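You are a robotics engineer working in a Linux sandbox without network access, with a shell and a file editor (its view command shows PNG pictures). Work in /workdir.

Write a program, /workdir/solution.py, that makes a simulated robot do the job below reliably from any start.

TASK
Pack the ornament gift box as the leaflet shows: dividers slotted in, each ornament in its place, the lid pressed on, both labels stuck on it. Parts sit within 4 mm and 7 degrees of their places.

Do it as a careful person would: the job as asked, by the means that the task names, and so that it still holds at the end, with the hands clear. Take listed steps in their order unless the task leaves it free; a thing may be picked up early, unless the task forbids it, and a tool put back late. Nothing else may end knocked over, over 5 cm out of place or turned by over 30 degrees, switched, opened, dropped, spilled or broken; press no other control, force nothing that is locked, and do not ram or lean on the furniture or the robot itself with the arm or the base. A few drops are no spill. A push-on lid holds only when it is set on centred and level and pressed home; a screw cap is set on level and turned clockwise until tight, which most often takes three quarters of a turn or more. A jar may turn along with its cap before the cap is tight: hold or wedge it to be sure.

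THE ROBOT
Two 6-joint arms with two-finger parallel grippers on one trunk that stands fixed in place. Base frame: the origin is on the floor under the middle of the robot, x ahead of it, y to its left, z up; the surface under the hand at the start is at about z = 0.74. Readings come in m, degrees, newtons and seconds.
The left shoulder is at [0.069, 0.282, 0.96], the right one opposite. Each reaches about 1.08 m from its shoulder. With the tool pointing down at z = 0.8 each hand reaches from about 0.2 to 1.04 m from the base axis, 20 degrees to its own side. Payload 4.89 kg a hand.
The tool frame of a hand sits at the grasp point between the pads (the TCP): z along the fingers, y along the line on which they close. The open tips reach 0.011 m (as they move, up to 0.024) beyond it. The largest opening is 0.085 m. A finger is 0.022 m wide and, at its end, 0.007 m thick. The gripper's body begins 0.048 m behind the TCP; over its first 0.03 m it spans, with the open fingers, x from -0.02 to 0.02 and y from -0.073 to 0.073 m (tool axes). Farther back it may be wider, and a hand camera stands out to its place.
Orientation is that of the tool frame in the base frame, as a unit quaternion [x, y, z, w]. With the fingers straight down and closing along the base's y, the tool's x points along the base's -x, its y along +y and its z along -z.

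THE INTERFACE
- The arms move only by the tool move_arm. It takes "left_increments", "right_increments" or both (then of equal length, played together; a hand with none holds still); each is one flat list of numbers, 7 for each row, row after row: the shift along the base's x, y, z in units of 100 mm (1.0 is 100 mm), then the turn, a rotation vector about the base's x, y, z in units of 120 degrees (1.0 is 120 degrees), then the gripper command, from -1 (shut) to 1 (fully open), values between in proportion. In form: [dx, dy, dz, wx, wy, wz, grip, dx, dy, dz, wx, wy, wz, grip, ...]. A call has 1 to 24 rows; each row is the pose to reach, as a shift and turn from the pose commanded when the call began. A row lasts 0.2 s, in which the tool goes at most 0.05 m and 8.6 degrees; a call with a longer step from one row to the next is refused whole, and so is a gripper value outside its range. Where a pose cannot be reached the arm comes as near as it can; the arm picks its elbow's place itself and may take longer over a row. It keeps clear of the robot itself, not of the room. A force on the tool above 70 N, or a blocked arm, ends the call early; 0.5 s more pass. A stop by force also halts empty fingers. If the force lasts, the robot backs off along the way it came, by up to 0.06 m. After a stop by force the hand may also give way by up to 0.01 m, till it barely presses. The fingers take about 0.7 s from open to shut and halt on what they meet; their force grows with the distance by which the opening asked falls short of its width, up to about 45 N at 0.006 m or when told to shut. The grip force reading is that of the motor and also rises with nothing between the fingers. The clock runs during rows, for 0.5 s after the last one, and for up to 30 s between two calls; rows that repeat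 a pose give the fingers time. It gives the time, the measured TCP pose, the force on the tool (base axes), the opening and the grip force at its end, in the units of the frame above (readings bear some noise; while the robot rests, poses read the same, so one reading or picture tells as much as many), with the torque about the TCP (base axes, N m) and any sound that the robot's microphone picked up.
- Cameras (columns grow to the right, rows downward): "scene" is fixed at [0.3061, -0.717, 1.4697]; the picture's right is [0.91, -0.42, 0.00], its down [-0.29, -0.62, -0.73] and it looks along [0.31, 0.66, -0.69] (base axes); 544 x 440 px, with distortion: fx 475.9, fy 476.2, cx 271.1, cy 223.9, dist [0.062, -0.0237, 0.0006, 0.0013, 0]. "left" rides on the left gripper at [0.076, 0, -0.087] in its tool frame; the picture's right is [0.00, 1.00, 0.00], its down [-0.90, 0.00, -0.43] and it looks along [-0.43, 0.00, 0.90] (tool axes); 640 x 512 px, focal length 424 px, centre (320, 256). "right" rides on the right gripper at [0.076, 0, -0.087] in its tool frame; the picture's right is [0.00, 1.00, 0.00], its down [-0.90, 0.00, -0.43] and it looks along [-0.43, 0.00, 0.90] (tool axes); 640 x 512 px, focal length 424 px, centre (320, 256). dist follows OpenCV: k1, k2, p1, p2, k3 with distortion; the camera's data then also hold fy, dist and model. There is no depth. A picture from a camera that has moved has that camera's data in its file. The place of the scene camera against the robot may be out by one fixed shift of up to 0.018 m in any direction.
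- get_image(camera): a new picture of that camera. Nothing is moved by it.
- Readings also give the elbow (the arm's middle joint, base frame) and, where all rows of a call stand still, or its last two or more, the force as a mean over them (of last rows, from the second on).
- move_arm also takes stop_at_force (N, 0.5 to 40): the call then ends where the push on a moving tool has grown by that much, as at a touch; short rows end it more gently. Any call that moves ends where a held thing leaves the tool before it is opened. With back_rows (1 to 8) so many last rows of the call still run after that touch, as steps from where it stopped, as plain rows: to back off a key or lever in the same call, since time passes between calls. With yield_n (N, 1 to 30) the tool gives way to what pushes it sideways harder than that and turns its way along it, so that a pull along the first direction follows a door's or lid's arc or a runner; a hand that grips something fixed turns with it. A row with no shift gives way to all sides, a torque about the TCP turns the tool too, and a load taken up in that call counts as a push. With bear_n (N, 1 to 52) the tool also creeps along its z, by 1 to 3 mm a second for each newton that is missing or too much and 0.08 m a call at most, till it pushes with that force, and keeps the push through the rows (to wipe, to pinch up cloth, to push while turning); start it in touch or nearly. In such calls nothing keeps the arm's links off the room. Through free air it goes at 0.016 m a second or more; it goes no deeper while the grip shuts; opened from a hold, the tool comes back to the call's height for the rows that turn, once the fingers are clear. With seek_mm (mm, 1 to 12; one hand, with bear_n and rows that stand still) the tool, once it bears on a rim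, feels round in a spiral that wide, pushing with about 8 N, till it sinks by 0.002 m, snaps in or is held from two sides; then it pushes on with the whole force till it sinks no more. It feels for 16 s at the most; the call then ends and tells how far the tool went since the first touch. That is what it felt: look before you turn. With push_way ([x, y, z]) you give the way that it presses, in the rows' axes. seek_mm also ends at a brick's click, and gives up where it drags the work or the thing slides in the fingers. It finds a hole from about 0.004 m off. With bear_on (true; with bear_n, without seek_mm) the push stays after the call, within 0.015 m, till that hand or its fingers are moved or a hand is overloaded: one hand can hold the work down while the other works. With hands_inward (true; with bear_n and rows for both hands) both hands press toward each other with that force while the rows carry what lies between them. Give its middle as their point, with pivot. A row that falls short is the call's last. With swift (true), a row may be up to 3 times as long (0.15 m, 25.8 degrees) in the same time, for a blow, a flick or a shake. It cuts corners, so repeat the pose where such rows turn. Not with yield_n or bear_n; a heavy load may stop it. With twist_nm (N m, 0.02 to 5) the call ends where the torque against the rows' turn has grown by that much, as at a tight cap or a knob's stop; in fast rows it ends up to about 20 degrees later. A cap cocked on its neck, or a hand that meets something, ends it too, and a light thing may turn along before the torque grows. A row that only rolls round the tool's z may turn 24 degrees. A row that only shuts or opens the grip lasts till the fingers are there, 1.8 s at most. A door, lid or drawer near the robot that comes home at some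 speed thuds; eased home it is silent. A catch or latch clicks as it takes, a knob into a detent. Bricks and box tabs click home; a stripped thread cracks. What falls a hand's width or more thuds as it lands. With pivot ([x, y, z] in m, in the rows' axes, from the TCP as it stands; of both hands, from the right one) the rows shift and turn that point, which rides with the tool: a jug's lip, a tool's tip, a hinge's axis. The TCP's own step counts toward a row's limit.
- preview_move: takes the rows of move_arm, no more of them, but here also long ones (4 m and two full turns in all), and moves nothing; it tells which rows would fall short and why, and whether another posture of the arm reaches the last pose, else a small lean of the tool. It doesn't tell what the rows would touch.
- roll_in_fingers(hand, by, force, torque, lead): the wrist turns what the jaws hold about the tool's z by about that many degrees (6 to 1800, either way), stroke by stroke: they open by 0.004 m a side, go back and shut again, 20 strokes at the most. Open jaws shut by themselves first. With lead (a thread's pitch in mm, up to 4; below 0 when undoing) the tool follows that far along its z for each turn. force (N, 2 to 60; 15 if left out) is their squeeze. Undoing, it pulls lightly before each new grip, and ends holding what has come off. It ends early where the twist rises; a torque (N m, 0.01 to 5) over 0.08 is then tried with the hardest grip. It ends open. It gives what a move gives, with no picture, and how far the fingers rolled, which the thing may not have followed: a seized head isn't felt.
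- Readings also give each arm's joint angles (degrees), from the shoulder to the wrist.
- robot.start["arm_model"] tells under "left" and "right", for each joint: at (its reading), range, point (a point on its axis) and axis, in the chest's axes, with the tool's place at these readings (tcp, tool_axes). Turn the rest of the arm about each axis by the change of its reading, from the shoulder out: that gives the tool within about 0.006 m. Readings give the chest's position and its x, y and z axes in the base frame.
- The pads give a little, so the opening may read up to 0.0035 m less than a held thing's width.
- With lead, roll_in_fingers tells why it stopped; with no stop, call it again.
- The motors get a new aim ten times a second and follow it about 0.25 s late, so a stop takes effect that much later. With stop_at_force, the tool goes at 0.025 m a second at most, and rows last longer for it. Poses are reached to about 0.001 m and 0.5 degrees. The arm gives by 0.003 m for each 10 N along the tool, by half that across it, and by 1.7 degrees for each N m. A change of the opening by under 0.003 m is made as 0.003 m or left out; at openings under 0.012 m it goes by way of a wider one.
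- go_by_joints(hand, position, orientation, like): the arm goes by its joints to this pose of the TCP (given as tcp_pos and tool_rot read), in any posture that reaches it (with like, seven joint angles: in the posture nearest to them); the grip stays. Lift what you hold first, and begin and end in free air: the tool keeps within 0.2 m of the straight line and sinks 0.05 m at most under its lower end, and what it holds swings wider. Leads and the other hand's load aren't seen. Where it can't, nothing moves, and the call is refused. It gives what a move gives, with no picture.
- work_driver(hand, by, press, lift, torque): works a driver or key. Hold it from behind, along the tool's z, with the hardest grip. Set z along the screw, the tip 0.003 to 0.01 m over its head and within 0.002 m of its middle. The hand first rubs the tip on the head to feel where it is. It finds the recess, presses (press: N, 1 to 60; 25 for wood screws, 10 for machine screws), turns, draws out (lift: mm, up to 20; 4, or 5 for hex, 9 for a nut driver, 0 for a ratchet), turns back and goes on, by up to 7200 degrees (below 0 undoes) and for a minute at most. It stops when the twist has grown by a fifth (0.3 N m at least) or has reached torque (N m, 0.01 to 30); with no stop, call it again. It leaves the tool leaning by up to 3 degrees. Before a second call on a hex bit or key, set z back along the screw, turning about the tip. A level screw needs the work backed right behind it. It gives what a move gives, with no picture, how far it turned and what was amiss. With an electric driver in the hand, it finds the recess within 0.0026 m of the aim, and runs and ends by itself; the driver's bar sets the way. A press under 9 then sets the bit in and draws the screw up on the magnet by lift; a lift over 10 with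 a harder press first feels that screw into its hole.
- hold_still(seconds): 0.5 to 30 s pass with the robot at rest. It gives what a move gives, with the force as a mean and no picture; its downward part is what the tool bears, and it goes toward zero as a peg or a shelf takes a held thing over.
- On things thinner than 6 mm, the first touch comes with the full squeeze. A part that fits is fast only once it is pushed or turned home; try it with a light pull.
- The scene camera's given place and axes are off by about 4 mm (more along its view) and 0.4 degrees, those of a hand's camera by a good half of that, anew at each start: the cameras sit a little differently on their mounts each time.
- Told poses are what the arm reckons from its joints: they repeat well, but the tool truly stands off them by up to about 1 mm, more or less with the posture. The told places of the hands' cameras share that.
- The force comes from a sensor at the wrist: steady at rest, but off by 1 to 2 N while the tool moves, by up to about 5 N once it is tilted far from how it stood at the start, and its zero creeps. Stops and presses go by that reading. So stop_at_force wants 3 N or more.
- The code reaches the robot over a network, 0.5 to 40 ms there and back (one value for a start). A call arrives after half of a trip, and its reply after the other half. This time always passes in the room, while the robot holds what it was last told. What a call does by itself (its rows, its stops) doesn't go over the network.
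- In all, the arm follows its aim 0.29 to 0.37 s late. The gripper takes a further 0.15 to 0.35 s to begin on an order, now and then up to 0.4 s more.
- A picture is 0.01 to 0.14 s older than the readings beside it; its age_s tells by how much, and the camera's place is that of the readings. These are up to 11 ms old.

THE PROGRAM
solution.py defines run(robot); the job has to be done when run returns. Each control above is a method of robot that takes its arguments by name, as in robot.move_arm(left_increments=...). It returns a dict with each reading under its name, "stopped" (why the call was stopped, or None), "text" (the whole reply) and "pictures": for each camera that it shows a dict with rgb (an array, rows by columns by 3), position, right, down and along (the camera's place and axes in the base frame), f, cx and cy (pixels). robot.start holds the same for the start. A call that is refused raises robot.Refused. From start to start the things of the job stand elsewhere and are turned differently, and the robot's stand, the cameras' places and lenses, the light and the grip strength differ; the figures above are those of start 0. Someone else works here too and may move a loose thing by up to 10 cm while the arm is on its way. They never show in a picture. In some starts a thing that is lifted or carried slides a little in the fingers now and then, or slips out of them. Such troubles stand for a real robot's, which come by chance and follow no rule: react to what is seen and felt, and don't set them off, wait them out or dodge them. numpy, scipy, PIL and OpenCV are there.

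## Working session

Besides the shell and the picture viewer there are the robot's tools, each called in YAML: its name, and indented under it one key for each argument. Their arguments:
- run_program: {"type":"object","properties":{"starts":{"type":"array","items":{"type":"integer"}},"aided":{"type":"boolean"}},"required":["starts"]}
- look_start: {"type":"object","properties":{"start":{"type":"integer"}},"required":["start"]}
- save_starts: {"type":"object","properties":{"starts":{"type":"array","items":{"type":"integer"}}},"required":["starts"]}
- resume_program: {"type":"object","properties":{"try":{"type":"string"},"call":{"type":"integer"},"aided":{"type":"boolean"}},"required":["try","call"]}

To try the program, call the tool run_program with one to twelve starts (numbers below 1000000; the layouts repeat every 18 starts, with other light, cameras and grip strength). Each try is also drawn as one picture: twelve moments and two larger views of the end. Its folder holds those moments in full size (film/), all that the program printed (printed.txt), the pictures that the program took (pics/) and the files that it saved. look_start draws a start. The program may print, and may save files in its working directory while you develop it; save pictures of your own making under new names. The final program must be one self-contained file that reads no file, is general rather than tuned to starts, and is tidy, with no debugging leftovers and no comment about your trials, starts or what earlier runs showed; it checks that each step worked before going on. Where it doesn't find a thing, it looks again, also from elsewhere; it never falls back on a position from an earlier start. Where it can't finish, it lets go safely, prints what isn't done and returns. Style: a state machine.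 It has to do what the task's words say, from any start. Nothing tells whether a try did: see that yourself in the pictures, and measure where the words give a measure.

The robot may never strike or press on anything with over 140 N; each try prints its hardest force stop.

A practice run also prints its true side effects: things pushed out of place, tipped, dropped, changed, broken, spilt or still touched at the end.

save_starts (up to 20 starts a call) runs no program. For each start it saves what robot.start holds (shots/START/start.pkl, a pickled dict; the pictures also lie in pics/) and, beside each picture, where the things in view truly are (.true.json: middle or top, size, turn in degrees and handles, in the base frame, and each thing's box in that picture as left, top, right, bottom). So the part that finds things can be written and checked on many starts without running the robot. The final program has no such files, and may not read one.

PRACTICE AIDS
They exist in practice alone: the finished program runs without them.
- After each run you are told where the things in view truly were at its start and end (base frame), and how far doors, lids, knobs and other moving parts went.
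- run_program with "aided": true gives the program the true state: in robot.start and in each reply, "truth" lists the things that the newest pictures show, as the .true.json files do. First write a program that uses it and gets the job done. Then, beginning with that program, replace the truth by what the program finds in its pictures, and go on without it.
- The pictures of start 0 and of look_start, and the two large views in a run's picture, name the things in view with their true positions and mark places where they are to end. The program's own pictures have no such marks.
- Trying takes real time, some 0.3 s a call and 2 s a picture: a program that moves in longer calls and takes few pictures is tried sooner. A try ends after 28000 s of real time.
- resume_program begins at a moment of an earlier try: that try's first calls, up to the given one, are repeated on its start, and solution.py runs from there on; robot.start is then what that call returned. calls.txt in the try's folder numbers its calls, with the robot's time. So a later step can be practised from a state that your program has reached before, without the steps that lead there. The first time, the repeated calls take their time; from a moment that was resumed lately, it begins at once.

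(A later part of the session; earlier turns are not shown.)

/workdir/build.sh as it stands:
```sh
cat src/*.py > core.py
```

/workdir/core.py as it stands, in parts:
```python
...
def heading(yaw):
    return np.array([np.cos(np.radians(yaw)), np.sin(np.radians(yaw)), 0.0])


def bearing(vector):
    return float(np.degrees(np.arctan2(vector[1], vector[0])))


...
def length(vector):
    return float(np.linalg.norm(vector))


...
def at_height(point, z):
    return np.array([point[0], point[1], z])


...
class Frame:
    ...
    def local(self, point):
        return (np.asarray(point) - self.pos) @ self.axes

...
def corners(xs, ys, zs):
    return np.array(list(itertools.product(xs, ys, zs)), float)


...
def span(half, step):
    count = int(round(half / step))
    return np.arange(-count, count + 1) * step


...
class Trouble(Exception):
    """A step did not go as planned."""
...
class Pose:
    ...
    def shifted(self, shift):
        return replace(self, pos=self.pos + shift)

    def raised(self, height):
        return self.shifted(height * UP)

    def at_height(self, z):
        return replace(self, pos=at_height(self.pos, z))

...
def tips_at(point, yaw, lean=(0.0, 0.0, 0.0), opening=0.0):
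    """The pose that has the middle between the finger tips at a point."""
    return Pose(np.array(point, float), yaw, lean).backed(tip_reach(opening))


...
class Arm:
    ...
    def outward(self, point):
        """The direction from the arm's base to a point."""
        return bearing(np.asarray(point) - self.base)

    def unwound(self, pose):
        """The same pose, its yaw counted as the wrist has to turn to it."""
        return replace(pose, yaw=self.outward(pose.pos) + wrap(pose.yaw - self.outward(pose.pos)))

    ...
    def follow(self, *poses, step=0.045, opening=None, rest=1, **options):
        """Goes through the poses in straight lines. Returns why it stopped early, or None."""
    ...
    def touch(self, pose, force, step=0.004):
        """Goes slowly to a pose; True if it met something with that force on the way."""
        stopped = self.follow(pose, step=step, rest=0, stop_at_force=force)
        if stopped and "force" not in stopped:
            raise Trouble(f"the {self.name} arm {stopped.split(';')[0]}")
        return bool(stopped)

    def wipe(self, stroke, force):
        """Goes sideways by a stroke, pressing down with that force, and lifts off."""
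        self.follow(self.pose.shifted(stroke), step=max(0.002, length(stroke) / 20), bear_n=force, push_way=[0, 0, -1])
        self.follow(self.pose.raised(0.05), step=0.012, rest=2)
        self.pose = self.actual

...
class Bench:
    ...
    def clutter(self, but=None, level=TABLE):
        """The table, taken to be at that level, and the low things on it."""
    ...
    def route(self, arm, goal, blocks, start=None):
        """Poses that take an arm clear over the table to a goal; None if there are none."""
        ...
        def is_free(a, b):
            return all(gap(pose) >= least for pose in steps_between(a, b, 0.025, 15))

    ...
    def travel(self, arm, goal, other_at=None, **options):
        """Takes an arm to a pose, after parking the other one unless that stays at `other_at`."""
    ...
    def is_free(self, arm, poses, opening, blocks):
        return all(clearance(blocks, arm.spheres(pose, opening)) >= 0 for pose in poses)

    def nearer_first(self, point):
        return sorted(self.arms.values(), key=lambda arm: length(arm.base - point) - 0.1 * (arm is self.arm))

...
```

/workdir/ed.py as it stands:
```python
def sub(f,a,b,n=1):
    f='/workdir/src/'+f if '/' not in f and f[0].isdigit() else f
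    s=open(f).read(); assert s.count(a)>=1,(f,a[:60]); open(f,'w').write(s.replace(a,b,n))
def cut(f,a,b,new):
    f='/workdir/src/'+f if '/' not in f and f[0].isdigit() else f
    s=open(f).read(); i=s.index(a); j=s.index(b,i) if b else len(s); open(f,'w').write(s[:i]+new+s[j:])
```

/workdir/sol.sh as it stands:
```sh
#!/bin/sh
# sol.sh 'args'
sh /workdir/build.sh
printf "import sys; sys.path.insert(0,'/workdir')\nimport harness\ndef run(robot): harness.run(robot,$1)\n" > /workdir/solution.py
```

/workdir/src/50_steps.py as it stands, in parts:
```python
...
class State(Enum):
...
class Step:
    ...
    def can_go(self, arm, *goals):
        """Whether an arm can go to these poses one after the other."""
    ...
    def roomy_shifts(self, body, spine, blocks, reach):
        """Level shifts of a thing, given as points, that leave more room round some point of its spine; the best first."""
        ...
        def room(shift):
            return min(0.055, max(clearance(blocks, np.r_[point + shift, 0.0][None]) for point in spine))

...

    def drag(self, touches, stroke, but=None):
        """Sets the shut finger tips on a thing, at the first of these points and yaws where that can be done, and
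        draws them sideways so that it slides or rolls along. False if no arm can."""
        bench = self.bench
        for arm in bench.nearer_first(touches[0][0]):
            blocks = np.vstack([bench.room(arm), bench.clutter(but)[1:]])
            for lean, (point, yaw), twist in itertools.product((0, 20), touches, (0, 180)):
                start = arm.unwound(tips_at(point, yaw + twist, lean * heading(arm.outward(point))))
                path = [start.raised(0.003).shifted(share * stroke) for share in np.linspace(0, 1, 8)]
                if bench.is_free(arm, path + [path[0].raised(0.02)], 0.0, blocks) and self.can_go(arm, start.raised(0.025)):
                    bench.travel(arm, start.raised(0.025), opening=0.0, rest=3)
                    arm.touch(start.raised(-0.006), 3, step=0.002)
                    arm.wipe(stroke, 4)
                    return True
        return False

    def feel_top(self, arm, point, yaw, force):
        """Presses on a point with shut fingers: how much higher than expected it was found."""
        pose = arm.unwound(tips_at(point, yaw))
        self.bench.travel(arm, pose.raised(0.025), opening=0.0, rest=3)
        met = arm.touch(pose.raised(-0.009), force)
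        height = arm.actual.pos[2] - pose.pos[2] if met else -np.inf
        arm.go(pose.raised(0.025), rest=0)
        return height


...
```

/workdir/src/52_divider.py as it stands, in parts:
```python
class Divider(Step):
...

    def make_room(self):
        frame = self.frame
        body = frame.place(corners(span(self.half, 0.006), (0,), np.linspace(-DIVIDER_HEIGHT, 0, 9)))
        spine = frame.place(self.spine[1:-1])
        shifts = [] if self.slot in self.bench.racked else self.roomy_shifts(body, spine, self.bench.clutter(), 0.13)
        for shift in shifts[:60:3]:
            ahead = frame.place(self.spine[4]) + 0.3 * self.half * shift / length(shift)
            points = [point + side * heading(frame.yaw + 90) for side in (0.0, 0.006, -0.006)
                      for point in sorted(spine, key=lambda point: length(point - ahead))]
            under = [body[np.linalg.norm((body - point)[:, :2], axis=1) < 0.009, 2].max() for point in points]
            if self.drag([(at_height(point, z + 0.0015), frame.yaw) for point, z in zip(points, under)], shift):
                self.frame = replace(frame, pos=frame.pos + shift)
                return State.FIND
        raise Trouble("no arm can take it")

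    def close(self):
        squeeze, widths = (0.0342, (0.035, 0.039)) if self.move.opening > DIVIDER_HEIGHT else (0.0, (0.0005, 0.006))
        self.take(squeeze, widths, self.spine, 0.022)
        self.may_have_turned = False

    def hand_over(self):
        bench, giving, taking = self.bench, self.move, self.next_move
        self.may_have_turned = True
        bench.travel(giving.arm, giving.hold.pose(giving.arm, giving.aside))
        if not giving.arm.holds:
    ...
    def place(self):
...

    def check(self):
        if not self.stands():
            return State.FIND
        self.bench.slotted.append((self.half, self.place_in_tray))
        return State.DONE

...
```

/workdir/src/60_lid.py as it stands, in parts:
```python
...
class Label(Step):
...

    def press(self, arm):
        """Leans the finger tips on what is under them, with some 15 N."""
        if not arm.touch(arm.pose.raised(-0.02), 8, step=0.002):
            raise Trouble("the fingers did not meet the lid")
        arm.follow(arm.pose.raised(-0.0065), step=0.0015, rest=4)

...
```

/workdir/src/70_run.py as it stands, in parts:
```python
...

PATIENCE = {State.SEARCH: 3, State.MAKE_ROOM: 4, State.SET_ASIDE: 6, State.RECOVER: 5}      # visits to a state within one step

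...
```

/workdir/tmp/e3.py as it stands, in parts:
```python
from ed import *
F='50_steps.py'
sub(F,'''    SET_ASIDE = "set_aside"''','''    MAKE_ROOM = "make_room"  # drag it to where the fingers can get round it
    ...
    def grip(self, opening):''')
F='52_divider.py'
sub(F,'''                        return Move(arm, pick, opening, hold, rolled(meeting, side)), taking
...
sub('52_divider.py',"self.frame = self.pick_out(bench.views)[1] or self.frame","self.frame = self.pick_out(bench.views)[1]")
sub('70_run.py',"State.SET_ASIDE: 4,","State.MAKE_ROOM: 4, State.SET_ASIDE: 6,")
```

View /workdir/tmp/a.png

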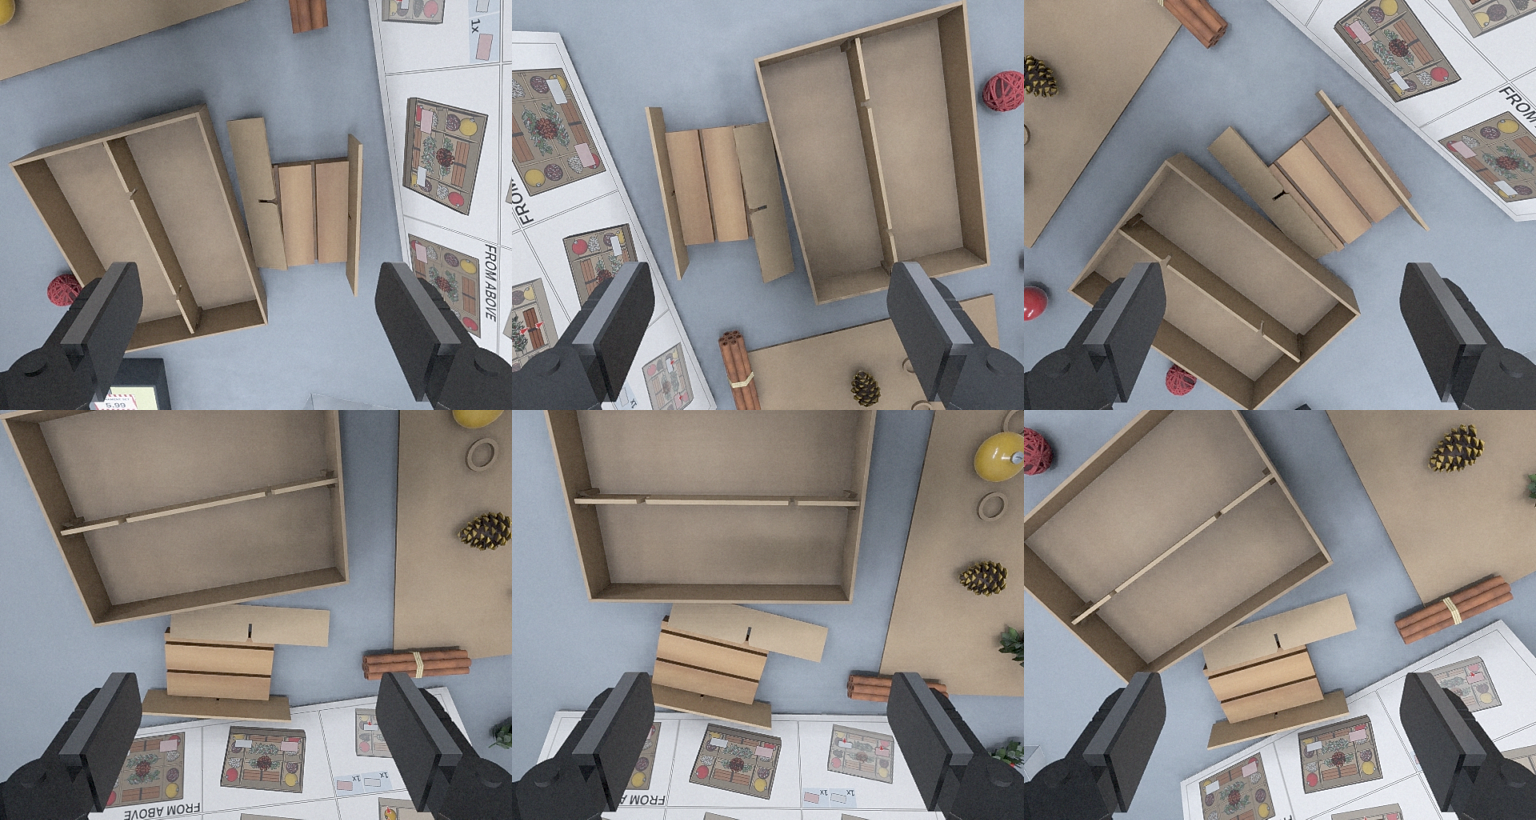

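```bash
cd /workdir && cat > e1.py <<'E'
from ed import *
cut('50_steps.py','    def drag(self','    def feel_top','''    def drag(self, point, yaw, stroke, but=None):
        """Sets the shut finger tips down at a point, on a thing or behind it, and draws them sideways so that it
        slides or rolls along. Within the tray, the other hand holds that. False if the arms cannot do it."""
        bench = self.bench
        in_tray = (np.abs(bench.tray.local(point)[:2]) < (0.112, 0.082)).all()
        for lean, arm, twist in itertools.product((0, 20), bench.nearer_first(point), (0, 180)):
            blocks = np.vstack([bench.room(arm), bench.clutter(but)[1:]])
            start = arm.unwound(tips_at(point, yaw + twist, lean * heading(arm.outward(point))))
            path = [start.raised(0.003).shifted(share * stroke) for share in np.linspace(0, 1, 8)]
            if not (bench.is_free(arm, path + [path[0].raised(0.02)], 0.0, blocks)
                    and self.can_go(arm, start.raised(0.025))):
                continue
            holding = in_tray and self.holding_tray(arm, [path[0], path[-1], path[-1].raised(0.05)])
            if holding is None:
                continue
            bench.travel(arm, start.raised(0.025), opening=0.0, rest=3)
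            arm.touch(start.raised(-0.006), 3, step=0.002)
            if holding:
                bench.travel(arm.partner, holding.raised(0.01), arm.pose, opening=0.0, rest=3)
                self.press(arm.partner)
            arm.wipe(stroke, 4)
            if holding:
                arm.partner.follow(holding.raised(0.05), step=0.01)
            bench.arm = arm
            return True
        return False

    def holding_tray(self, arm, poses):
        """A pose in which the other hand has its finger tips on the tray's rim, clear of an arm at these poses."""
        bench, other = self.bench, arm.partner
        blocks = np.vstack([bench.room(other, pose) for pose in poses] + [bench.clutter()])
        rim = np.vstack([corners((-0.1105, 0.1105), (-0.04, 0.04), (0.0,)),
                         corners((-0.085, 0.0, 0.085), (-0.0805, 0.0805), (0.0,))])
        points = sorted(bench.tray.place(rim), key=lambda point: length(point - other.park.pos))
        for lean, point, yaw in itertools.product((0, 20), points, span(135, 45)):
            inward = heading(bearing(poses[0].pos - point))
            pose = other.unwound(tips_at(point, other.outward(point) + yaw, lean * inward))
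            if (bench.is_free(other, [pose.raised(0.01), pose.raised(0.05)], 0.0, blocks)
                    and bench.route(other, pose.raised(0.01), blocks, other.park)):
                return pose
        return None

    def press(self, arm):
        """Leans the finger tips on what is under them, with some 15 N."""
        if not arm.touch(arm.pose.raised(-0.02), 8, step=0.002):
            raise Trouble("the fingers met nothing to press on")
        arm.follow(arm.pose.raised(-0.0065), step=0.0015, rest=4)

''')
cut('60_lid.py','    def press(self, arm):','    def check(self):\n        bench = self.bench\n        if bench.label_turn','')
cut('52_divider.py','    def make_room(self):','    def close(self):','''    def make_room(self):
        """Pushes it from behind or, where the fingers have no room for that, draws it along from above."""
        frame = self.frame
        body = frame.place(corners(span(self.half, 0.006), (0,), np.linspace(-DIVIDER_HEIGHT, 0, 9)))
        spine, middle = frame.place(self.spine[1:-1]), body.mean(0)
        shifts = [] if self.slot in self.bench.racked else self.roomy_shifts(body, spine, self.bench.clutter(), 0.13)
        pushes, drags = [], []
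        for shift in shifts[:60:3]:
            way = shift / length(shift)
            lane = body[np.abs((body - middle) @ np.cross(UP, way)) < 0.012]
            behind = at_height(middle + (((lane - middle) @ way).min() - 0.016) * way, body[:, 2].min())
            pushes.append((behind, bearing(way) + 90, shift + 0.007 * way, shift))
            for side, point in itertools.product((0.0, 0.006, -0.006), sorted(
                    spine, key=lambda point: length(point - middle - 0.3 * self.half * way))):
                point = point + side * heading(frame.yaw + 90)
                top = body[np.linalg.norm((body - point)[:, :2], axis=1) < 0.009, 2].max()
                drags.append((at_height(point, top + 0.0015), frame.yaw, shift, shift))
        for point, yaw, stroke, shift in pushes + drags:
            if self.drag(point, yaw, stroke):
                self.frame = replace(frame, pos=frame.pos + shift)
                return State.FIND
        raise Trouble("no arm can take it")

''')
sub('70_run.py','State.MAKE_ROOM: 4','State.MAKE_ROOM: 6')
E
python3 e1.py && cat ed.py && sh sol.sh "first=1,last=1,restore='/workdir/runs/078_start0/state01.pkl',lost=(.70,-.02)"; head -3 runs/079_start0/solution.py runs/080_start1/solution.py; head -3 runs/079_start0/printed.txt; head -3 runs/079_start0/calls.txt; grep -n "test drop" runs/078_start0/log.txt runs/078_start1/log.txt -A3
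```

```text
def sub(f,a,b,n=1):
    f='/workdir/src/'+f if '/' not in f and f[0].isdigit() else f
    s=open(f).read(); assert s.count(a)>=1,(f,a[:60]); open(f,'w').write(s.replace(a,b,n))
def cut(f,a,b,new):
    f='/workdir/src/'+f if '/' not in f and f[0].isdigit() else f
    s=open(f).read(); i=s.index(a); j=s.index(b,i) if b else len(s); open(f,'w').write(s[:i]+new+s[j:])
==> runs/079_start0/solution.py <==
import sys; sys.path.insert(0,'/workdir')
import harness
def run(robot): harness.run(robot,first=1,last=1,restore='/workdir/runs/078_start0/state01.pkl',lost=(.72,-.02))

==> runs/080_start1/solution.py <==
import sys; sys.path.insert(0,'/workdir')
import harness
def run(robot): harness.run(robot,first=2,last=2,restore='/workdir/runs/078_start1/state02.pkl',lost=(.82,-.03))
The box is packed.
calls 144 pics 24 t 452.5
1 1.1 s move_arm
2 2.4 s move_arm
3 4.6 s move_arm
runs/078_start0/log.txt:7:the long divider: test drop
runs/078_start0/log.txt-8-   recover>find @51 cpu 0
runs/078_start0/log.txt-9-   find>pick @60 cpu 10 LOOSE p-0 r-90 z6 e4.0 t90
runs/078_start0/log.txt-10-the long divider: no arm can take it
--
runs/078_start1/log.txt:7:the long divider: test drop
runs/078_start1/log.txt-8-   recover>find @51 cpu 0
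runs/078_start1/log.txt-9-   find>check @60 cpu 15 LOOSE p-0 r0 z22 e1.8 t0
runs/078_start1/log.txt-10-   check>done @68 cpu 0 trayerr [0.8 1.6 0. ]
--
runs/078_start1/log.txt:14:the first short divider: test drop
runs/078_start1/log.txt-15-   recover>find @81 cpu 0
runs/078_start1/log.txt-16-   find>pick @89 cpu 11 LOOSE p2 r-115 z12 e1.6 t116
runs/078_start1/log.txt-17-the first short divider: no arm can take it
```

```bash
cd /workdir && sh sol.sh "first=1,last=1,restore='/workdir/runs/078_start0/state01.pkl',lost=(.72,-.02)"; diff <(cut -d' ' -f1,2 runs/078_start0/calls.txt) <(cut -d' ' -f1,2 runs/079_start0/calls.txt) | head -3;  diff <(cut -d' ' -f1,2 runs/078_start1/calls.txt) <(cut -d' ' -f1,2 runs/080_start1/calls.txt) | head -3; sed -n 48,54p runs/078_start0/calls.txt; sed -n 78,84p runs/078_start1/calls.txt; cat runs/078_start6/log.txt | tail -12
```

```text
61,97c61,166
< 61 158.1
< 62 160.7
90,207c90,289
< 90 224.2
< 91 226.9
48 119.0 s move_arm
49 120.4 s move_arm
50 121.9 s move_arm
51 123.5 s move_arm
52 128.6 s move_arm
53 130.1 s move_arm
54 130.1 s get_image
78 185.9 s move_arm
79 187.8 s move_arm
80 189.4 s move_arm
81 190.8 s move_arm
82 195.9 s move_arm
83 195.9 s get_image
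84 198.3 s move_arm
the second short divider: no arm can take it
   recover>find @180 cpu 0
   find>pick @189 cpu 6 LOOSE p-0 r-90 z2 e1.4 t90
the second short divider: no arm can take it
   recover>find @189 cpu 0
   find>pick @198 cpu 7 LOOSE p0 r90 z2 e1.5 t90
the second short divider: no arm can take it
   recover>find @198 cpu 0
   find>pick @207 cpu 7 LOOSE p0 r90 z2 e1.4 t90
the second short divider: no arm can take it
Not done: the second short divider (no arm can take it)
calls 208 pics 56 t 479.8
```

resume_program:
  try: "078_start0"
  call: 60
  aided: true

```text
start 0: the program ran to its end; ended at 316 s after 72 calls; force stops 0; side effects: none; picture: runs/081_start0/film.png
truly, at the start (base frame, m): large kraft tray middle [0.674, -0.017, 0.762], turned -93.0 degrees; long divider middle [0.795, -0.017, 0.764], turned -89.0 degrees; short divider middle [0.829, -0.016, 0.764], turned -89.0 degrees; short divider middle [0.863, -0.015, 0.764], turned -89.0 degrees; red bauble middle [0.613, 0.172, 0.764], turned 70.0 degrees; red bauble middle [0.479, 0.311, 0.76], turned 46.0 degrees; gold bauble middle [0.717, 0.26, 0.764], turned -2.0 degrees; gold bauble middle [0.827, 0.187, 0.764], turned -169.0 degrees; red yarn ball middle [0.83, 0.093, 0.756], turned 101.0 degrees; red yarn ball middle [0.407, 0.286, 0.756], turned -175.0 degrees; gilded pine cone middle [0.731, 0.325, 0.759], turned -180.0 degrees; gilded pine cone middle [0.732, 0.205, 0.759], turned 0.0 degrees; berry sprig middle [0.717, 0.413, 0.757], turned 57.0 degrees; cinnamon bundle middle [0.845, 0.329, 0.756], turned -90.0 degrees; berry sprig middle [0.509, 0.053, 0.754], turned 179.0 degrees; cinnamon bundle middle [1.006, 0.342, 0.752], turned -86.0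 degrees
truly, at the end (base frame, m): large kraft tray middle [0.679, -0.013, 0.762], turned -93.0 degrees; long divider middle [0.679, -0.013, 0.762], turned -93.0 degrees; short divider middle [0.829, -0.016, 0.764], turned -89.0 degrees; short divider middle [0.863, -0.015, 0.764], turned -89.0 degrees; red bauble middle [0.479, 0.311, 0.76], turned 46.0 degrees; gold bauble middle [0.827, 0.187, 0.764], turned -169.0 degrees; red yarn ball middle [0.83, 0.093, 0.756], turned 101.0 degrees; red yarn ball middle [0.407, 0.286, 0.756], turned -175.0 degrees; cinnamon bundle middle [0.845, 0.329, 0.756], turned -90.0 degrees; berry sprig middle [0.509, 0.053, 0.754], turned 179.0 degrees; cinnamon bundle middle [1.006, 0.342, 0.752], turned -86.0 degrees; striped price label middle [0.473, -0.164, 0.78], turned 19.0 degrees; plain caution label middle [0.494, -0.224, 0.78], turned 19.0 degrees; clear rosette lid middle [0.672, -0.35, 0.766], turned -94.0 degrees; label dispenser middle [0.507, -0.186, 0.76], turned -71.0 degrees
The box is packed.
calls 110 pics 12 t 315.8
```

```bash
cd /workdir && cat runs/081_start0/log.txt; grep -A14 "make_room" runs/081_start0/moves.txt | cut -c1-150; sh sol.sh "first=2,last=2,restore='/workdir/runs/078_start1/state02.pkl',lost=(.82,-.03)"
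```

```text
#1 the long divider  @38 t=0
   find>pick @47 cpu 11 LOOSE p0 r90 z6 e4.6 t90
   pick>make_room @47 cpu 2
   make_room>find @57 cpu 1
   find>pick @67 cpu 10 LOOSE p0 r-90 z6 e4.2 t90
   pick>hand_over @77 cpu 1 right lean 0 yaw 87 open 45 w 36.0 ASIDE
   hand_over>place @87 cpu 0
   place>check @101 cpu 1 trayerr [-0.4 -0.5 -0.2]
   check>done @109 cpu 0 trayerr [-0.6 -0.1 -0.3]
The box is packed.
calls 110 pics 12 t 315.8
-- the long divider make_room
48 r t178 [737.8 -34.5 908.1] F [ 0.5 -1.6  0.1] T [220.  70.   0.] w 0.0 rows 22 stop None 
49 r t182 [719.6 -23.5 796.3] F [ 0.7 -0.9  0.1] T [120.  90. -10.] w 0.0 rows 16 stop None 
50 r t186 [719.7 -23.4 770.9] F [ 0.1 -1.1  0.2] T [150.  50.  10.] w 0.0 rows 16 stop 3 stopped in row 16 (right hand): the force on the tool change
51 l t192 [575.5 101.8 896.9] F [-0.9 -1.1  0.4] T [ 130. -120.   50.] w 0.0 rows 22 stop None 
52 l t194 [591.4  78.4 816.1] F [-0.6 -0.3  0.6] T [ 20. -60.  30.] w 0.0 rows 7 stop None 
53 l t196 [592.8  78.  806.9] F [-0.8 -1.7  2.9] T [140. -80.  70.] w 0.0 rows 11 stop 8 stopped in row 10 (left hand): the force on the tool changed
54 l t199 [592.4  78.2 805.4] F [-0.2 -1.7 12.5] T [ 110. -130.   70.] w 0.0 rows 9 stop None 
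55 r t202 [696.4 -16.1 770.8] F [-1.  -2.   7.4] T [120.  70. -10.] w 0.0 rows 13 stop None 
56 r t204 [696.7 -16.3 819.8] F [ 0.  -0.8 -0.8] T [130.   0.   0.] w 0.0 rows 7 stop None 
57 l t206 [592.   78.  855.8] F [-0.7 -1.4 -0.2] T [ 160. -110.   60.] w 0.0 rows 7 stop None 
-- the long divider find
58 l t211 [ 416.4  326.5 1062.2] F [-0.4 -0.3 -0.1] T [ 30. -70. -20.] w 0.0 rows 22 stop None 
59 l t213 [ 399.9  349.9 1079.1] F [ 0.4 -0.7 -0.2] T [100.  60. -10.] w 0.0 rows 4 stop None 
60 r t215 [685.6  45.5 961.4] F [ 0.4 -1.5 -1. ] T [220.  70. -10.] w 85.3 rows 8 stop None 
```

resume_program:
  try: "078_start1"
  call: 89
  aided: true

```text
start 1: the program ran to its end; ended at 658 s after 193 calls; force stops 0; side effects: none; picture: runs/082_start1/film.png
truly, at the start (base frame, m): large kraft tray middle [0.718, -0.04, 0.762], turned -91.0 degrees; long divider middle [0.84, -0.054, 0.764], turned -100.0 degrees; short divider middle [0.874, -0.06, 0.764], turned -100.0 degrees; short divider middle [0.907, -0.066, 0.764], turned -100.0 degrees; red bauble middle [0.585, 0.425, 0.76], turned -40.0 degrees; red bauble middle [0.57, 0.105, 0.76], turned -2.0 degrees; gold bauble middle [0.462, 0.294, 0.76], turned -93.0 degrees; gold bauble middle [0.675, 0.185, 0.764], turned -102.0 degrees; red yarn ball middle [0.593, -0.073, 0.756], turned -86.0 degrees; red yarn ball middle [0.571, 0.207, 0.756], turned 78.0 degrees; gilded pine cone middle [0.773, 0.32, 0.759], turned 180.0 degrees; gilded pine cone middle [0.773, 0.2, 0.759], turned 0.0 degrees; berry sprig middle [0.856, 0.285, 0.758], turned 148.0 degrees; cinnamon bundle middle [0.903, 0.152, 0.756], turned -95.0 degrees; berry sprig middle [1.008, 0.29, 0.754], turned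 35.0 degrees; cinnamon bundle middle [0.813, 0.462, 0.752], turned 32.0 degrees
truly, at the end (base frame, m): large kraft tray middle [0.376, 0.004, 0.762], turned -155.0 degrees; long divider middle [0.377, 0.004, 0.762], turned -155.0 degrees; short divider middle [0.828, -0.013, 0.753], turned -86.0 degrees; short divider middle [0.905, -0.065, 0.764], turned -100.0 degrees; red bauble middle [0.585, 0.425, 0.76], turned -40.0 degrees; red bauble middle [0.57, 0.105, 0.76], turned -2.0 degrees; gold bauble middle [0.462, 0.294, 0.76], turned -93.0 degrees; gold bauble middle [0.675, 0.188, 0.764], turned -102.0 degrees; red yarn ball middle [0.593, -0.073, 0.756], turned -86.0 degrees; red yarn ball middle [0.571, 0.207, 0.756], turned 78.0 degrees; gilded pine cone middle [0.772, 0.323, 0.76], turned -180.0 degrees; gilded pine cone middle [0.773, 0.203, 0.76], turned 0.0 degrees; berry sprig middle [0.855, 0.288, 0.758], turned 148.0 degrees; cinnamon bundle middle [0.903, 0.155, 0.756], turned -94.0 degrees; berry sprig middle [1.008, 0.29, 0.754], turned 35.0 degrees; cinnamon bundle middle [0.813, 0.462, 0.752], turned 32.0 degrees
Not done: the first short divider (the tray is not to be seen)
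calls 261 pics 73 t 657.5
```

```bash
cd /workdir && cat runs/082_start1/log.txt; grep -A8 "make_room" runs/082_start1/moves.txt | cut -c1-150 | head -50
```

```text
#2 the first short divider  @68 t=0
   find>search @77 cpu 11 LOOSE p0 r0 z-18 e30.2 t116
   search>find @96 cpu 15
   find>search @108 cpu 16 LOOSE p-8 r-34 z9 e58.6 t0
   search>find @127 cpu 13
   find>search @145 cpu 16 LOOSE p1 r92 z4 e267.3 t0
   search>find @164 cpu 17
   find>pick @181 cpu 17 LOOSE p2 r-113 z12 e0.7 t116
   pick>make_room @181 cpu 1
   make_room>find @185 cpu 1
   find>pick @194 cpu 8 LOOSE p0 r3 z26 e111.1 t0
   pick>place @202 cpu 1 left lean 3 yaw 7 open 18 w 2.9 
the first short divider: the tray is not to be seen
   recover>place @211 cpu 0
the first short divider: the tray is not to be seen
   recover>place @220 cpu 0
the first short divider: the tray is not to be seen
   recover>place @229 cpu 0
the first short divider: the tray is not to be seen
   recover>place @238 cpu 0
the first short divider: the tray is not to be seen
   recover>place @247 cpu 0
the first short divider: the tray is not to be seen
Not done: the first short divider (the tray is not to be seen)
calls 261 pics 73 t 657.5
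-- the first short divider make_room
182 l t516 [828.8  30.7 804.2] F [-0.2  0.4 -0.4] T [-60. -20.  10.] w 0.0 rows 9 stop None 
183 l t520 [829.1  30.6 777.1] F [-0.6  0.9  0.3] T [-100.  -30.    0.] w 0.0 rows 16 stop 3 stopped in row 16 (left hand): the force on the tool chan
184 l t525 [813.5 124.6 763.6] F [ 0.4 -3.2  3.9] T [ 60.  20. -20.] w 0.0 rows 22 stop None 
185 l t527 [813.6 125.2 811.4] F [-0.3 -0.2 -0.7] T [ 40. -30. -20.] w 0.0 rows 7 stop None 
-- the first short divider find
186 l t532 [823.6 120.2 938.6] F [-0.3  0.3 -0.6] T [-40. -50. -30.] w 85.2 rows 22 stop None 
187 l t535 [827.6 119.9 961.9] F [-0.5 -0.3  0.2] T [ 40. -50. -10.] w 85.2 rows 11 stop None 
189 l t538 [797.6 130.6 961.6] F [ 0.1 -0.3 -0.6] T [60. 30.  0.] w 85.2 rows 9 stop None 
```

View /workdir/runs/082_start1/film.png

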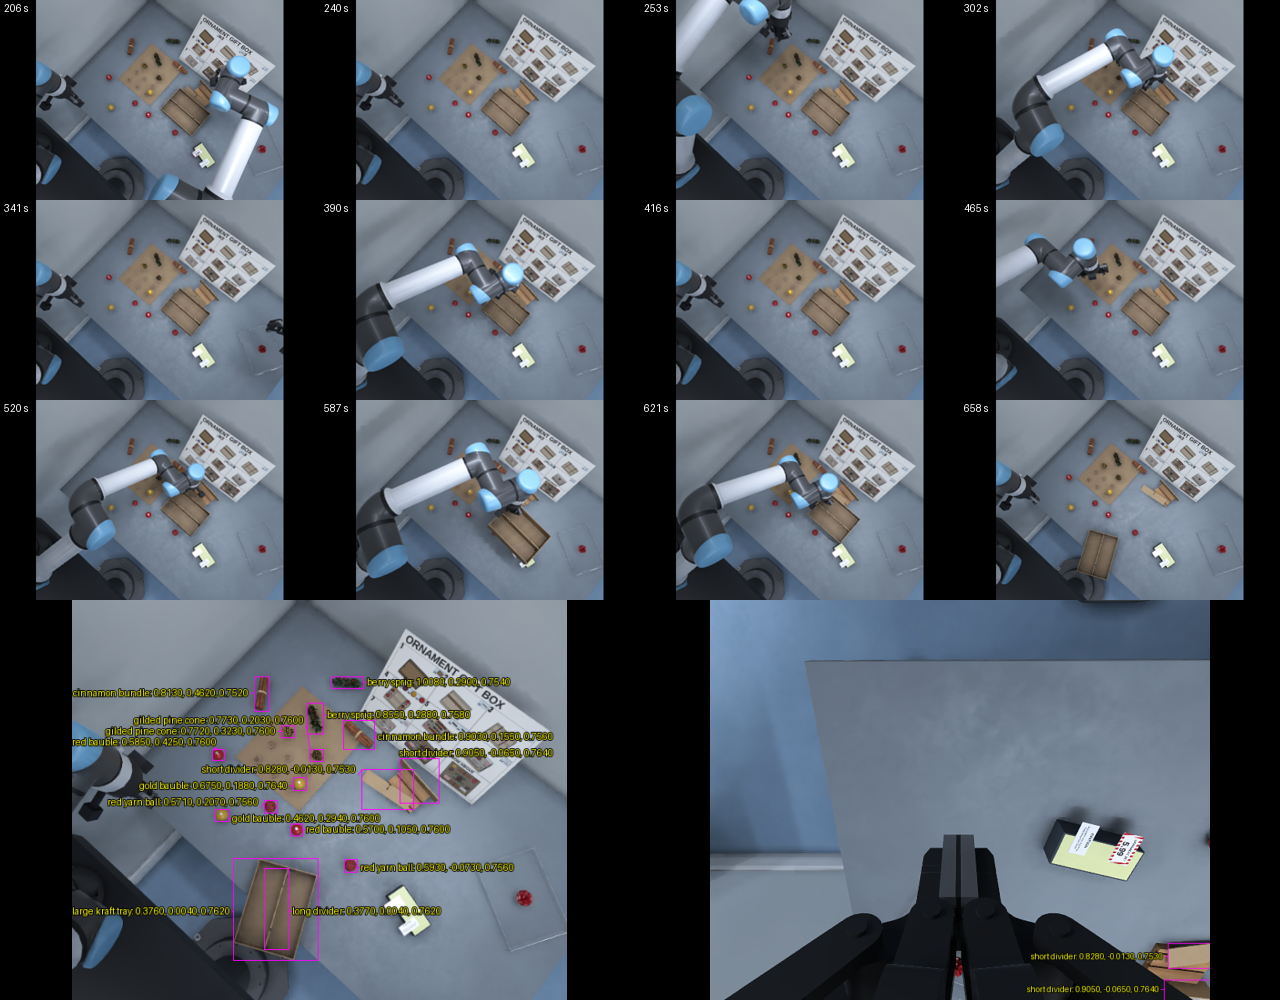

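```bash
cd /workdir && cat src/20_view.py src/25_outline.py
```

```text
# ------------------------------------------------------------------ pictures

class View:
    """A picture of a hand camera, with that camera's place."""

    def __init__(self, picture, opening, mount, grey=None):
        self.grey = grey
        self.rgb = picture["rgb"].astype(np.float32)
        self.f = picture["f"]
        self.centre = np.array([picture["cx"], picture["cy"]])
        self.told_pos = np.array(picture["position"], float)
        axes = np.column_stack([picture["right"], picture["down"], picture["along"]])
        self.told_axes = Rotation.from_matrix(axes).as_matrix()
        self.remount(mount)
        self.clear = self._beside_fingers(opening)
        self.smooth = cv2.GaussianBlur(self.rgb, (0, 0), 0.7)

    def remount(self, mount):
        """Applies the camera's error on its mount: shift (mm) and turn (degrees)."""
        self.pos = self.told_pos + self.told_axes @ mount[:3] * MM
        self.axes = self.told_axes @ turn(mount[3:])

    def _beside_fingers(self, opening):
        tool_to_camera = np.array([[0.0, 1.0, 0.0], [-0.902, 0.0, -0.431], CAMERA_ALONG])
        tip, half = tip_reach(opening), opening / 2
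        pad = corners((-0.011, 0.011), (half, half + 0.013), (tip - 0.04, tip))
        links = np.vstack([corners((-0.014, 0.014), (half, half + 0.03), (tip - 0.04,)),
                           corners((-0.02, 0.02), (0.02, 0.07), (-0.07,))])
        hidden = np.zeros(self.rgb.shape[:2], np.uint8)
        for part, side in itertools.product((pad, links), (1, -1)):
            seen = (part * [1, side, 1] - CAMERA_AT) @ tool_to_camera.T
            pixels = self.centre + self.f * seen[:, :2] / seen[:, 2:]
            cv2.fillConvexPoly(hidden, cv2.convexHull(pixels.astype(np.int32)), 1)
        hidden = cv2.dilate(hidden, np.ones((25, 25), np.uint8))
        hidden[:3], hidden[-3:], hidden[:, :3], hidden[:, -3:] = 1, 1, 1, 1
        return hidden == 0

    def project(self, points):
        seen = (np.asarray(points) - self.pos) @ self.axes
        return self.centre + self.f * seen[..., :2] / np.maximum(seen[..., 2:], 1e-3)

    def rays(self, pixels):
        offsets = (np.asarray(pixels, float) - self.centre) / self.f
        rays = np.concatenate([offsets, np.ones_like(offsets[..., :1])], -1) @ self.axes.T
        return rays / np.linalg.norm(rays, axis=-1, keepdims=True)

    def on_level(self, pixels, z):
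        rays = self.rays(pixels)
        return self.pos + rays * (z - self.pos[2]) / np.minimum(rays[..., 2:], -1e-3)

    def lookup(self, image, pixels):
        """Values of the nearest pixels; outside the picture, those of its border."""
        columns = np.clip(np.rint(pixels[..., 0]), 0, image.shape[1] - 1).astype(int)
        rows = np.clip(np.rint(pixels[..., 1]), 0, image.shape[0] - 1).astype(int)
        return image[rows, columns]

    def sees(self, points):
        return self.lookup(self.clear, self.project(points))

    def sample(self, image, pixels):
        pixels = np.asarray(pixels, np.float32)
        grid = pixels.reshape(len(pixels), -1, 2)
        values = cv2.remap(image, grid[..., 0], grid[..., 1], cv2.INTER_LINEAR,
                           borderMode=cv2.BORDER_REPLICATE)
        return values.reshape(pixels.shape[:-1] + image.shape[2:])

    def scale(self, point):
        """Pixels to a metre at a point."""
        return self.f / ((point - self.pos) @ self.axes[:, 2])

    @cached_property
    def colours(self):
        """Masks of the colours that stand out from both the grey table and kraft card."""
        logs = np.log(self.smooth + 4) - self.grey
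        warm, blue = logs[..., 0] - logs[..., 1], logs[..., 2] - logs[..., 1]
        redness, light = warm + 0.8 * blue, logs.max(-1)
        glare = (self.smooth[..., :2].min(-1) > 249) & (self.smooth[..., 2] < 248)
        return {"red": redness > 0.55,
                "brown": (redness > 0.11) & (redness <= 0.55) & (blue < -0.1),
                "gold": (redness < -0.15) & (warm > 0.06),
                "green": (redness < -0.13) & (warm <= 0.06) & (light < -0.25),
                "lime": (redness < -0.13) & (warm <= 0.06) & (light > 0.1) | glare,
                "kraft": (np.abs(redness) < 0.11) & (blue < -0.14),
                "silver": (np.abs(warm) < 0.13) & (np.abs(blue) < 0.2)}


def table_grey(views):
    """The logarithm of the bare table's colour, as one camera sees it."""
    spots = corners(np.arange(0.35, 0.95, 0.005), np.arange(-0.5, 0.55, 0.005), (TABLE,))
    logs = np.vstack([np.log(v.lookup(v.smooth, v.project(spots[v.sees(spots)])) + 4) for v in views])
    coolness = logs[:, 2] - logs[:, 0]
    return np.median(logs[np.abs(coolness - np.percentile(coolness, 85)) < 0.08], 0)

# ------------------------------------------------------------------ fitting outlines

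WARMER = np.array([1.0, 0.0, -1.0])
LIGHTER = np.array([0.33, 0.34, 0.33])
REDDER = np.array([1.0, 0.0, 0.0])
BLUISH = np.array([-1.0, 0.0, 2.0])


@dataclass
class Edge:
    """A straight edge. Seen from above, its left side exceeds its right side in `cue`.
    With `facing`, it shows only to a camera that stands on that side of it."""
    start: tuple
    end: tuple
    cue: np.ndarray
    facing: tuple = (0.0, 0.0, 0.0)


class Outline:
    """The edges of a thing, as points along them in the thing's own frame."""

    def __init__(self, edges, spacing=0.005):
        rows = []
        for edge in edges:
            start, run = np.array(edge.start, float), np.subtract(edge.end, edge.start)
            count = max(2, int(length(run) / spacing))
            rows += [np.r_[start + run * (k + 0.5) / count, run / length(run), edge.cue, edge.facing]
                     for k in range(count)]
        self.points, self.tangents, self.cues, self.facing = np.hsplit(np.array(rows), 4)

    def in_view(self, view, spots, axes):
        """For the thing at each spot: pixels, leftward normals and what can be seen."""
        points = np.asarray(spots)[..., None, :] + self.points @ axes.T
        pixels = view.project(points)
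        along = view.project(points + MM * self.tangents @ axes.T) - pixels
        along /= np.linalg.norm(along, axis=-1, keepdims=True) + 1e-9
        shown = ((view.pos - points) * (self.facing @ axes.T)).sum(-1) >= 0
        return pixels, along[..., ::-1] * [1, -1], shown, shown & view.lookup(view.clear, pixels)

    def contrast(self, colours_at, width, scale):
        """How plainly the edges show, given the colours at a distance in pixels across them."""
        left, right = colours_at(width), colours_at(-width)
        return ((left - right) * self.cues).sum(-1) / (20 + (left + right).mean(-1) / 2)

    def score(self, views, spots, axes, step):
        """How well it shows at each spot, to within a step."""
        total, weight = 0.0, 0.0
        for view in views:
            pixels, normals, shown, seen = self.in_view(view, spots, axes)
            scale = view.f / length(spots.mean(0) - view.pos)
            contrast = self.contrast(lambda k: view.sample(view.smooth, pixels + k * normals),
                                     max(1.5, step * scale), scale)
            total = total + (contrast / (np.abs(contrast) + 0.15) * seen).sum(1)
            weight = weight + 0.3 * shown.sum(1) + 0.7 * seen.sum(1)
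        return total / np.maximum(weight, 1)

    def shows(self, views, frame, step):
        return self.score(views, frame.pos[None], frame.axes, step)[0]


class Lines(Outline):
    """An outline of thin white lines, as on clear plastic. Card has too little blue to pass for them."""

    def contrast(self, colours_at, width, scale):
        middle, left, right = (colours_at(k * max(2.0, 0.0016 * scale)) @ BLUISH for k in (0, 1, -1))
        return 3 * (middle - np.maximum(left, right)) / (20 + np.abs(middle))


class Creases(Outline):
    """An outline whose edges may be lighter on either side, as card is against card."""

    @staticmethod
    def contrast(colours_at, width, scale):
        left, right = colours_at(width), colours_at(-width)
        return 3 * np.maximum(np.abs(left - right).max(-1) / (20 + (left + right).mean(-1) / 2) - 0.025, 0)


def sides(half_x, half_y, z, middle=(0.0, 0.0)):
    """Start, end and outward direction of a level rectangle's sides, anticlockwise."""
    ring = np.array([(-1, -1), (1, -1), (1, 1), (-1, 1), (-1, -1)]) * [half_x, half_y] + middle
    outward = np.array([(0, -1, 0), (1, 0, 0), (0, 1, 0), (-1, 0, 0)], float)
    return [((*a, z), (*b, z), out) for a, b, out in zip(ring, ring[1:], outward)]


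def span(half, step):
    count = int(round(half / step))
    return np.arange(-count, count + 1) * step


def search_outline(views, outline, spots, yaws, step, handicap=0.0):
    """The score and frame, out of these spots and yaws, at which the outline shows best."""
    best = (-np.inf, None)
    for yaw in yaws:
        score = outline.score(views, spots, spin(yaw), step) - handicap
        if score.max() > best[0]:
            best = (float(score.max()), Frame(spots[score.argmax()], float(yaw)))
    return best


def home_in(views, outline, frame, reach, yaw_reach, finest=0.0006):
    """Searches round a frame in ever finer steps. Where the pictures leave it open, the frame stays."""
    radius = np.linalg.norm(outline.points[:, :2], axis=1).max()
    start, pull = frame.pos, 0.04 / reach
    while True:
        step = max(reach / 6, finest)
        yaw_step = np.degrees(step / radius)
        spots = frame.pos + corners(span(reach, step), span(reach, step), (0.0,))
        score, frame = search_outline(views, outline, spots, frame.yaw + span(yaw_reach, yaw_step), step,
                                      pull * np.linalg.norm(spots - start, axis=1))
        if step <= finest:
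            return score, frame
        reach, yaw_reach = 2 * step, min(2 * yaw_step, yaw_reach)


def measure_edges(view, outline, frame, window=2.5):
    """The nearest edge at each point of an outline: indices, pixels and normals."""
    pixels, normals, _, seen = outline.in_view(view, frame.pos, frame.axes)
    steps = span(window, 0.25)
    grid = (pixels[:, None] + steps[:, None, None, None] * normals[:, None]
            + span(3, 1)[:, None] * (normals[:, None, ::-1] * [1, -1]))
    contrast = outline.contrast(lambda k: view.sample(view.smooth, grid + k * normals[:, None]).mean(2),
                                0.75, view.scale(frame.pos))
    peak = contrast.argmax(0)
    inner = np.clip(peak, 1, len(steps) - 2)
    before, top, after = (contrast[inner + k, np.arange(len(peak))] for k in (-1, 0, 1))
    offset = steps[inner] + 0.125 * (after - before) / (2 * top - before - after + 1e-6)
    good = seen & (peak == inner) & (top > 0.04)
    return np.flatnonzero(good), (pixels + offset[:, None] * normals)[good], normals[good]


def misfit(view, outline, frame, measured):
    index, pixels, normals = measured
    return ((view.project(frame.place(outline.points[index])) - pixels) * normals).sum(1)


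def fit_outline(views, outline, frame, free=3, both_ways=False):
    """Fits the first `free` figures of a frame to the edges near it: the share of the outline that agrees,
    and the frame. With `both_ways` it is the share of the lengthwise edges or of the others, whichever is less."""
    stiffness = np.array([0.05, 0.05, 0.05, 0.3, 0.05, 0.05])[:free]
    for _ in range(2):
        found = [measure_edges(view, outline, frame) for view in views]

        def errors(change):
            parts = [misfit(v, outline, frame.moved(change), m) for v, m in zip(views, found)]
            return np.concatenate(parts + [stiffness * change])

        result = least_squares(errors, np.zeros(free), loss="soft_l1", f_scale=0.3)
        frame = frame.moved(result.x)
    shown, seen = np.sum([outline.in_view(view, frame.pos, frame.axes)[2:] for view in views], 0)
    agreeing = np.concatenate([index for index, _, _ in found])[np.abs(result.fun[:-free]) < 0.8]
    lengthwise = np.abs(outline.tangents[:, 0]) > 0.5
    groups = (lengthwise, ~lengthwise) if both_ways else (lengthwise | ~lengthwise,)
    return min(group[agreeing].sum() / max(seen[group].sum(), shown[group].sum() / 2 / len(groups), 1)
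               for group in groups), frame


def fit_at_any_depth(view, outline, frame):
    """The frame in which a camera that is not yet calibrated sees an outline."""
    ray = (frame.pos - view.pos) / length(frame.pos - view.pos)
    tries = [home_in([view], outline, Frame(frame.pos + depth * ray, frame.yaw), 0.012, 3.0, 0.001)
             for depth in span(0.015, 0.003)]
    return fit_outline([view], outline, max(tries, key=lambda t: t[0])[1], free=4)


def calibrate(views, outline, frames):
    """A camera's error on its mount, from views of one thing and its rough frame in each."""
    frame, mount = Frame(at_height(frames[0].pos, RIM), frames[0].yaw), np.zeros(6)
    for _ in range(3):
        found = [measure_edges(v, outline, f) for v, f in zip(views, frames)]

        def errors(x):
            for view in views:
                view.remount(x[:6])
            parts = [misfit(v, outline, frame.moved(x[6:]), m) for v, m in zip(views, found)]
            return np.concatenate(parts + [np.repeat(x[:6] / [6, 6, 15, 0.6, 0.6, 0.6], 16)])

        result = least_squares(errors, np.r_[mount, 0, 0, 0], loss="soft_l1", f_scale=0.3)
        mount, frame = result.x[:6], frame.moved(result.x[6:])
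        errors(np.r_[mount, 0, 0, 0])
        frames = [frame] * len(views)
    return mount, frame, float(np.median(np.abs(result.fun[:-96])))
```

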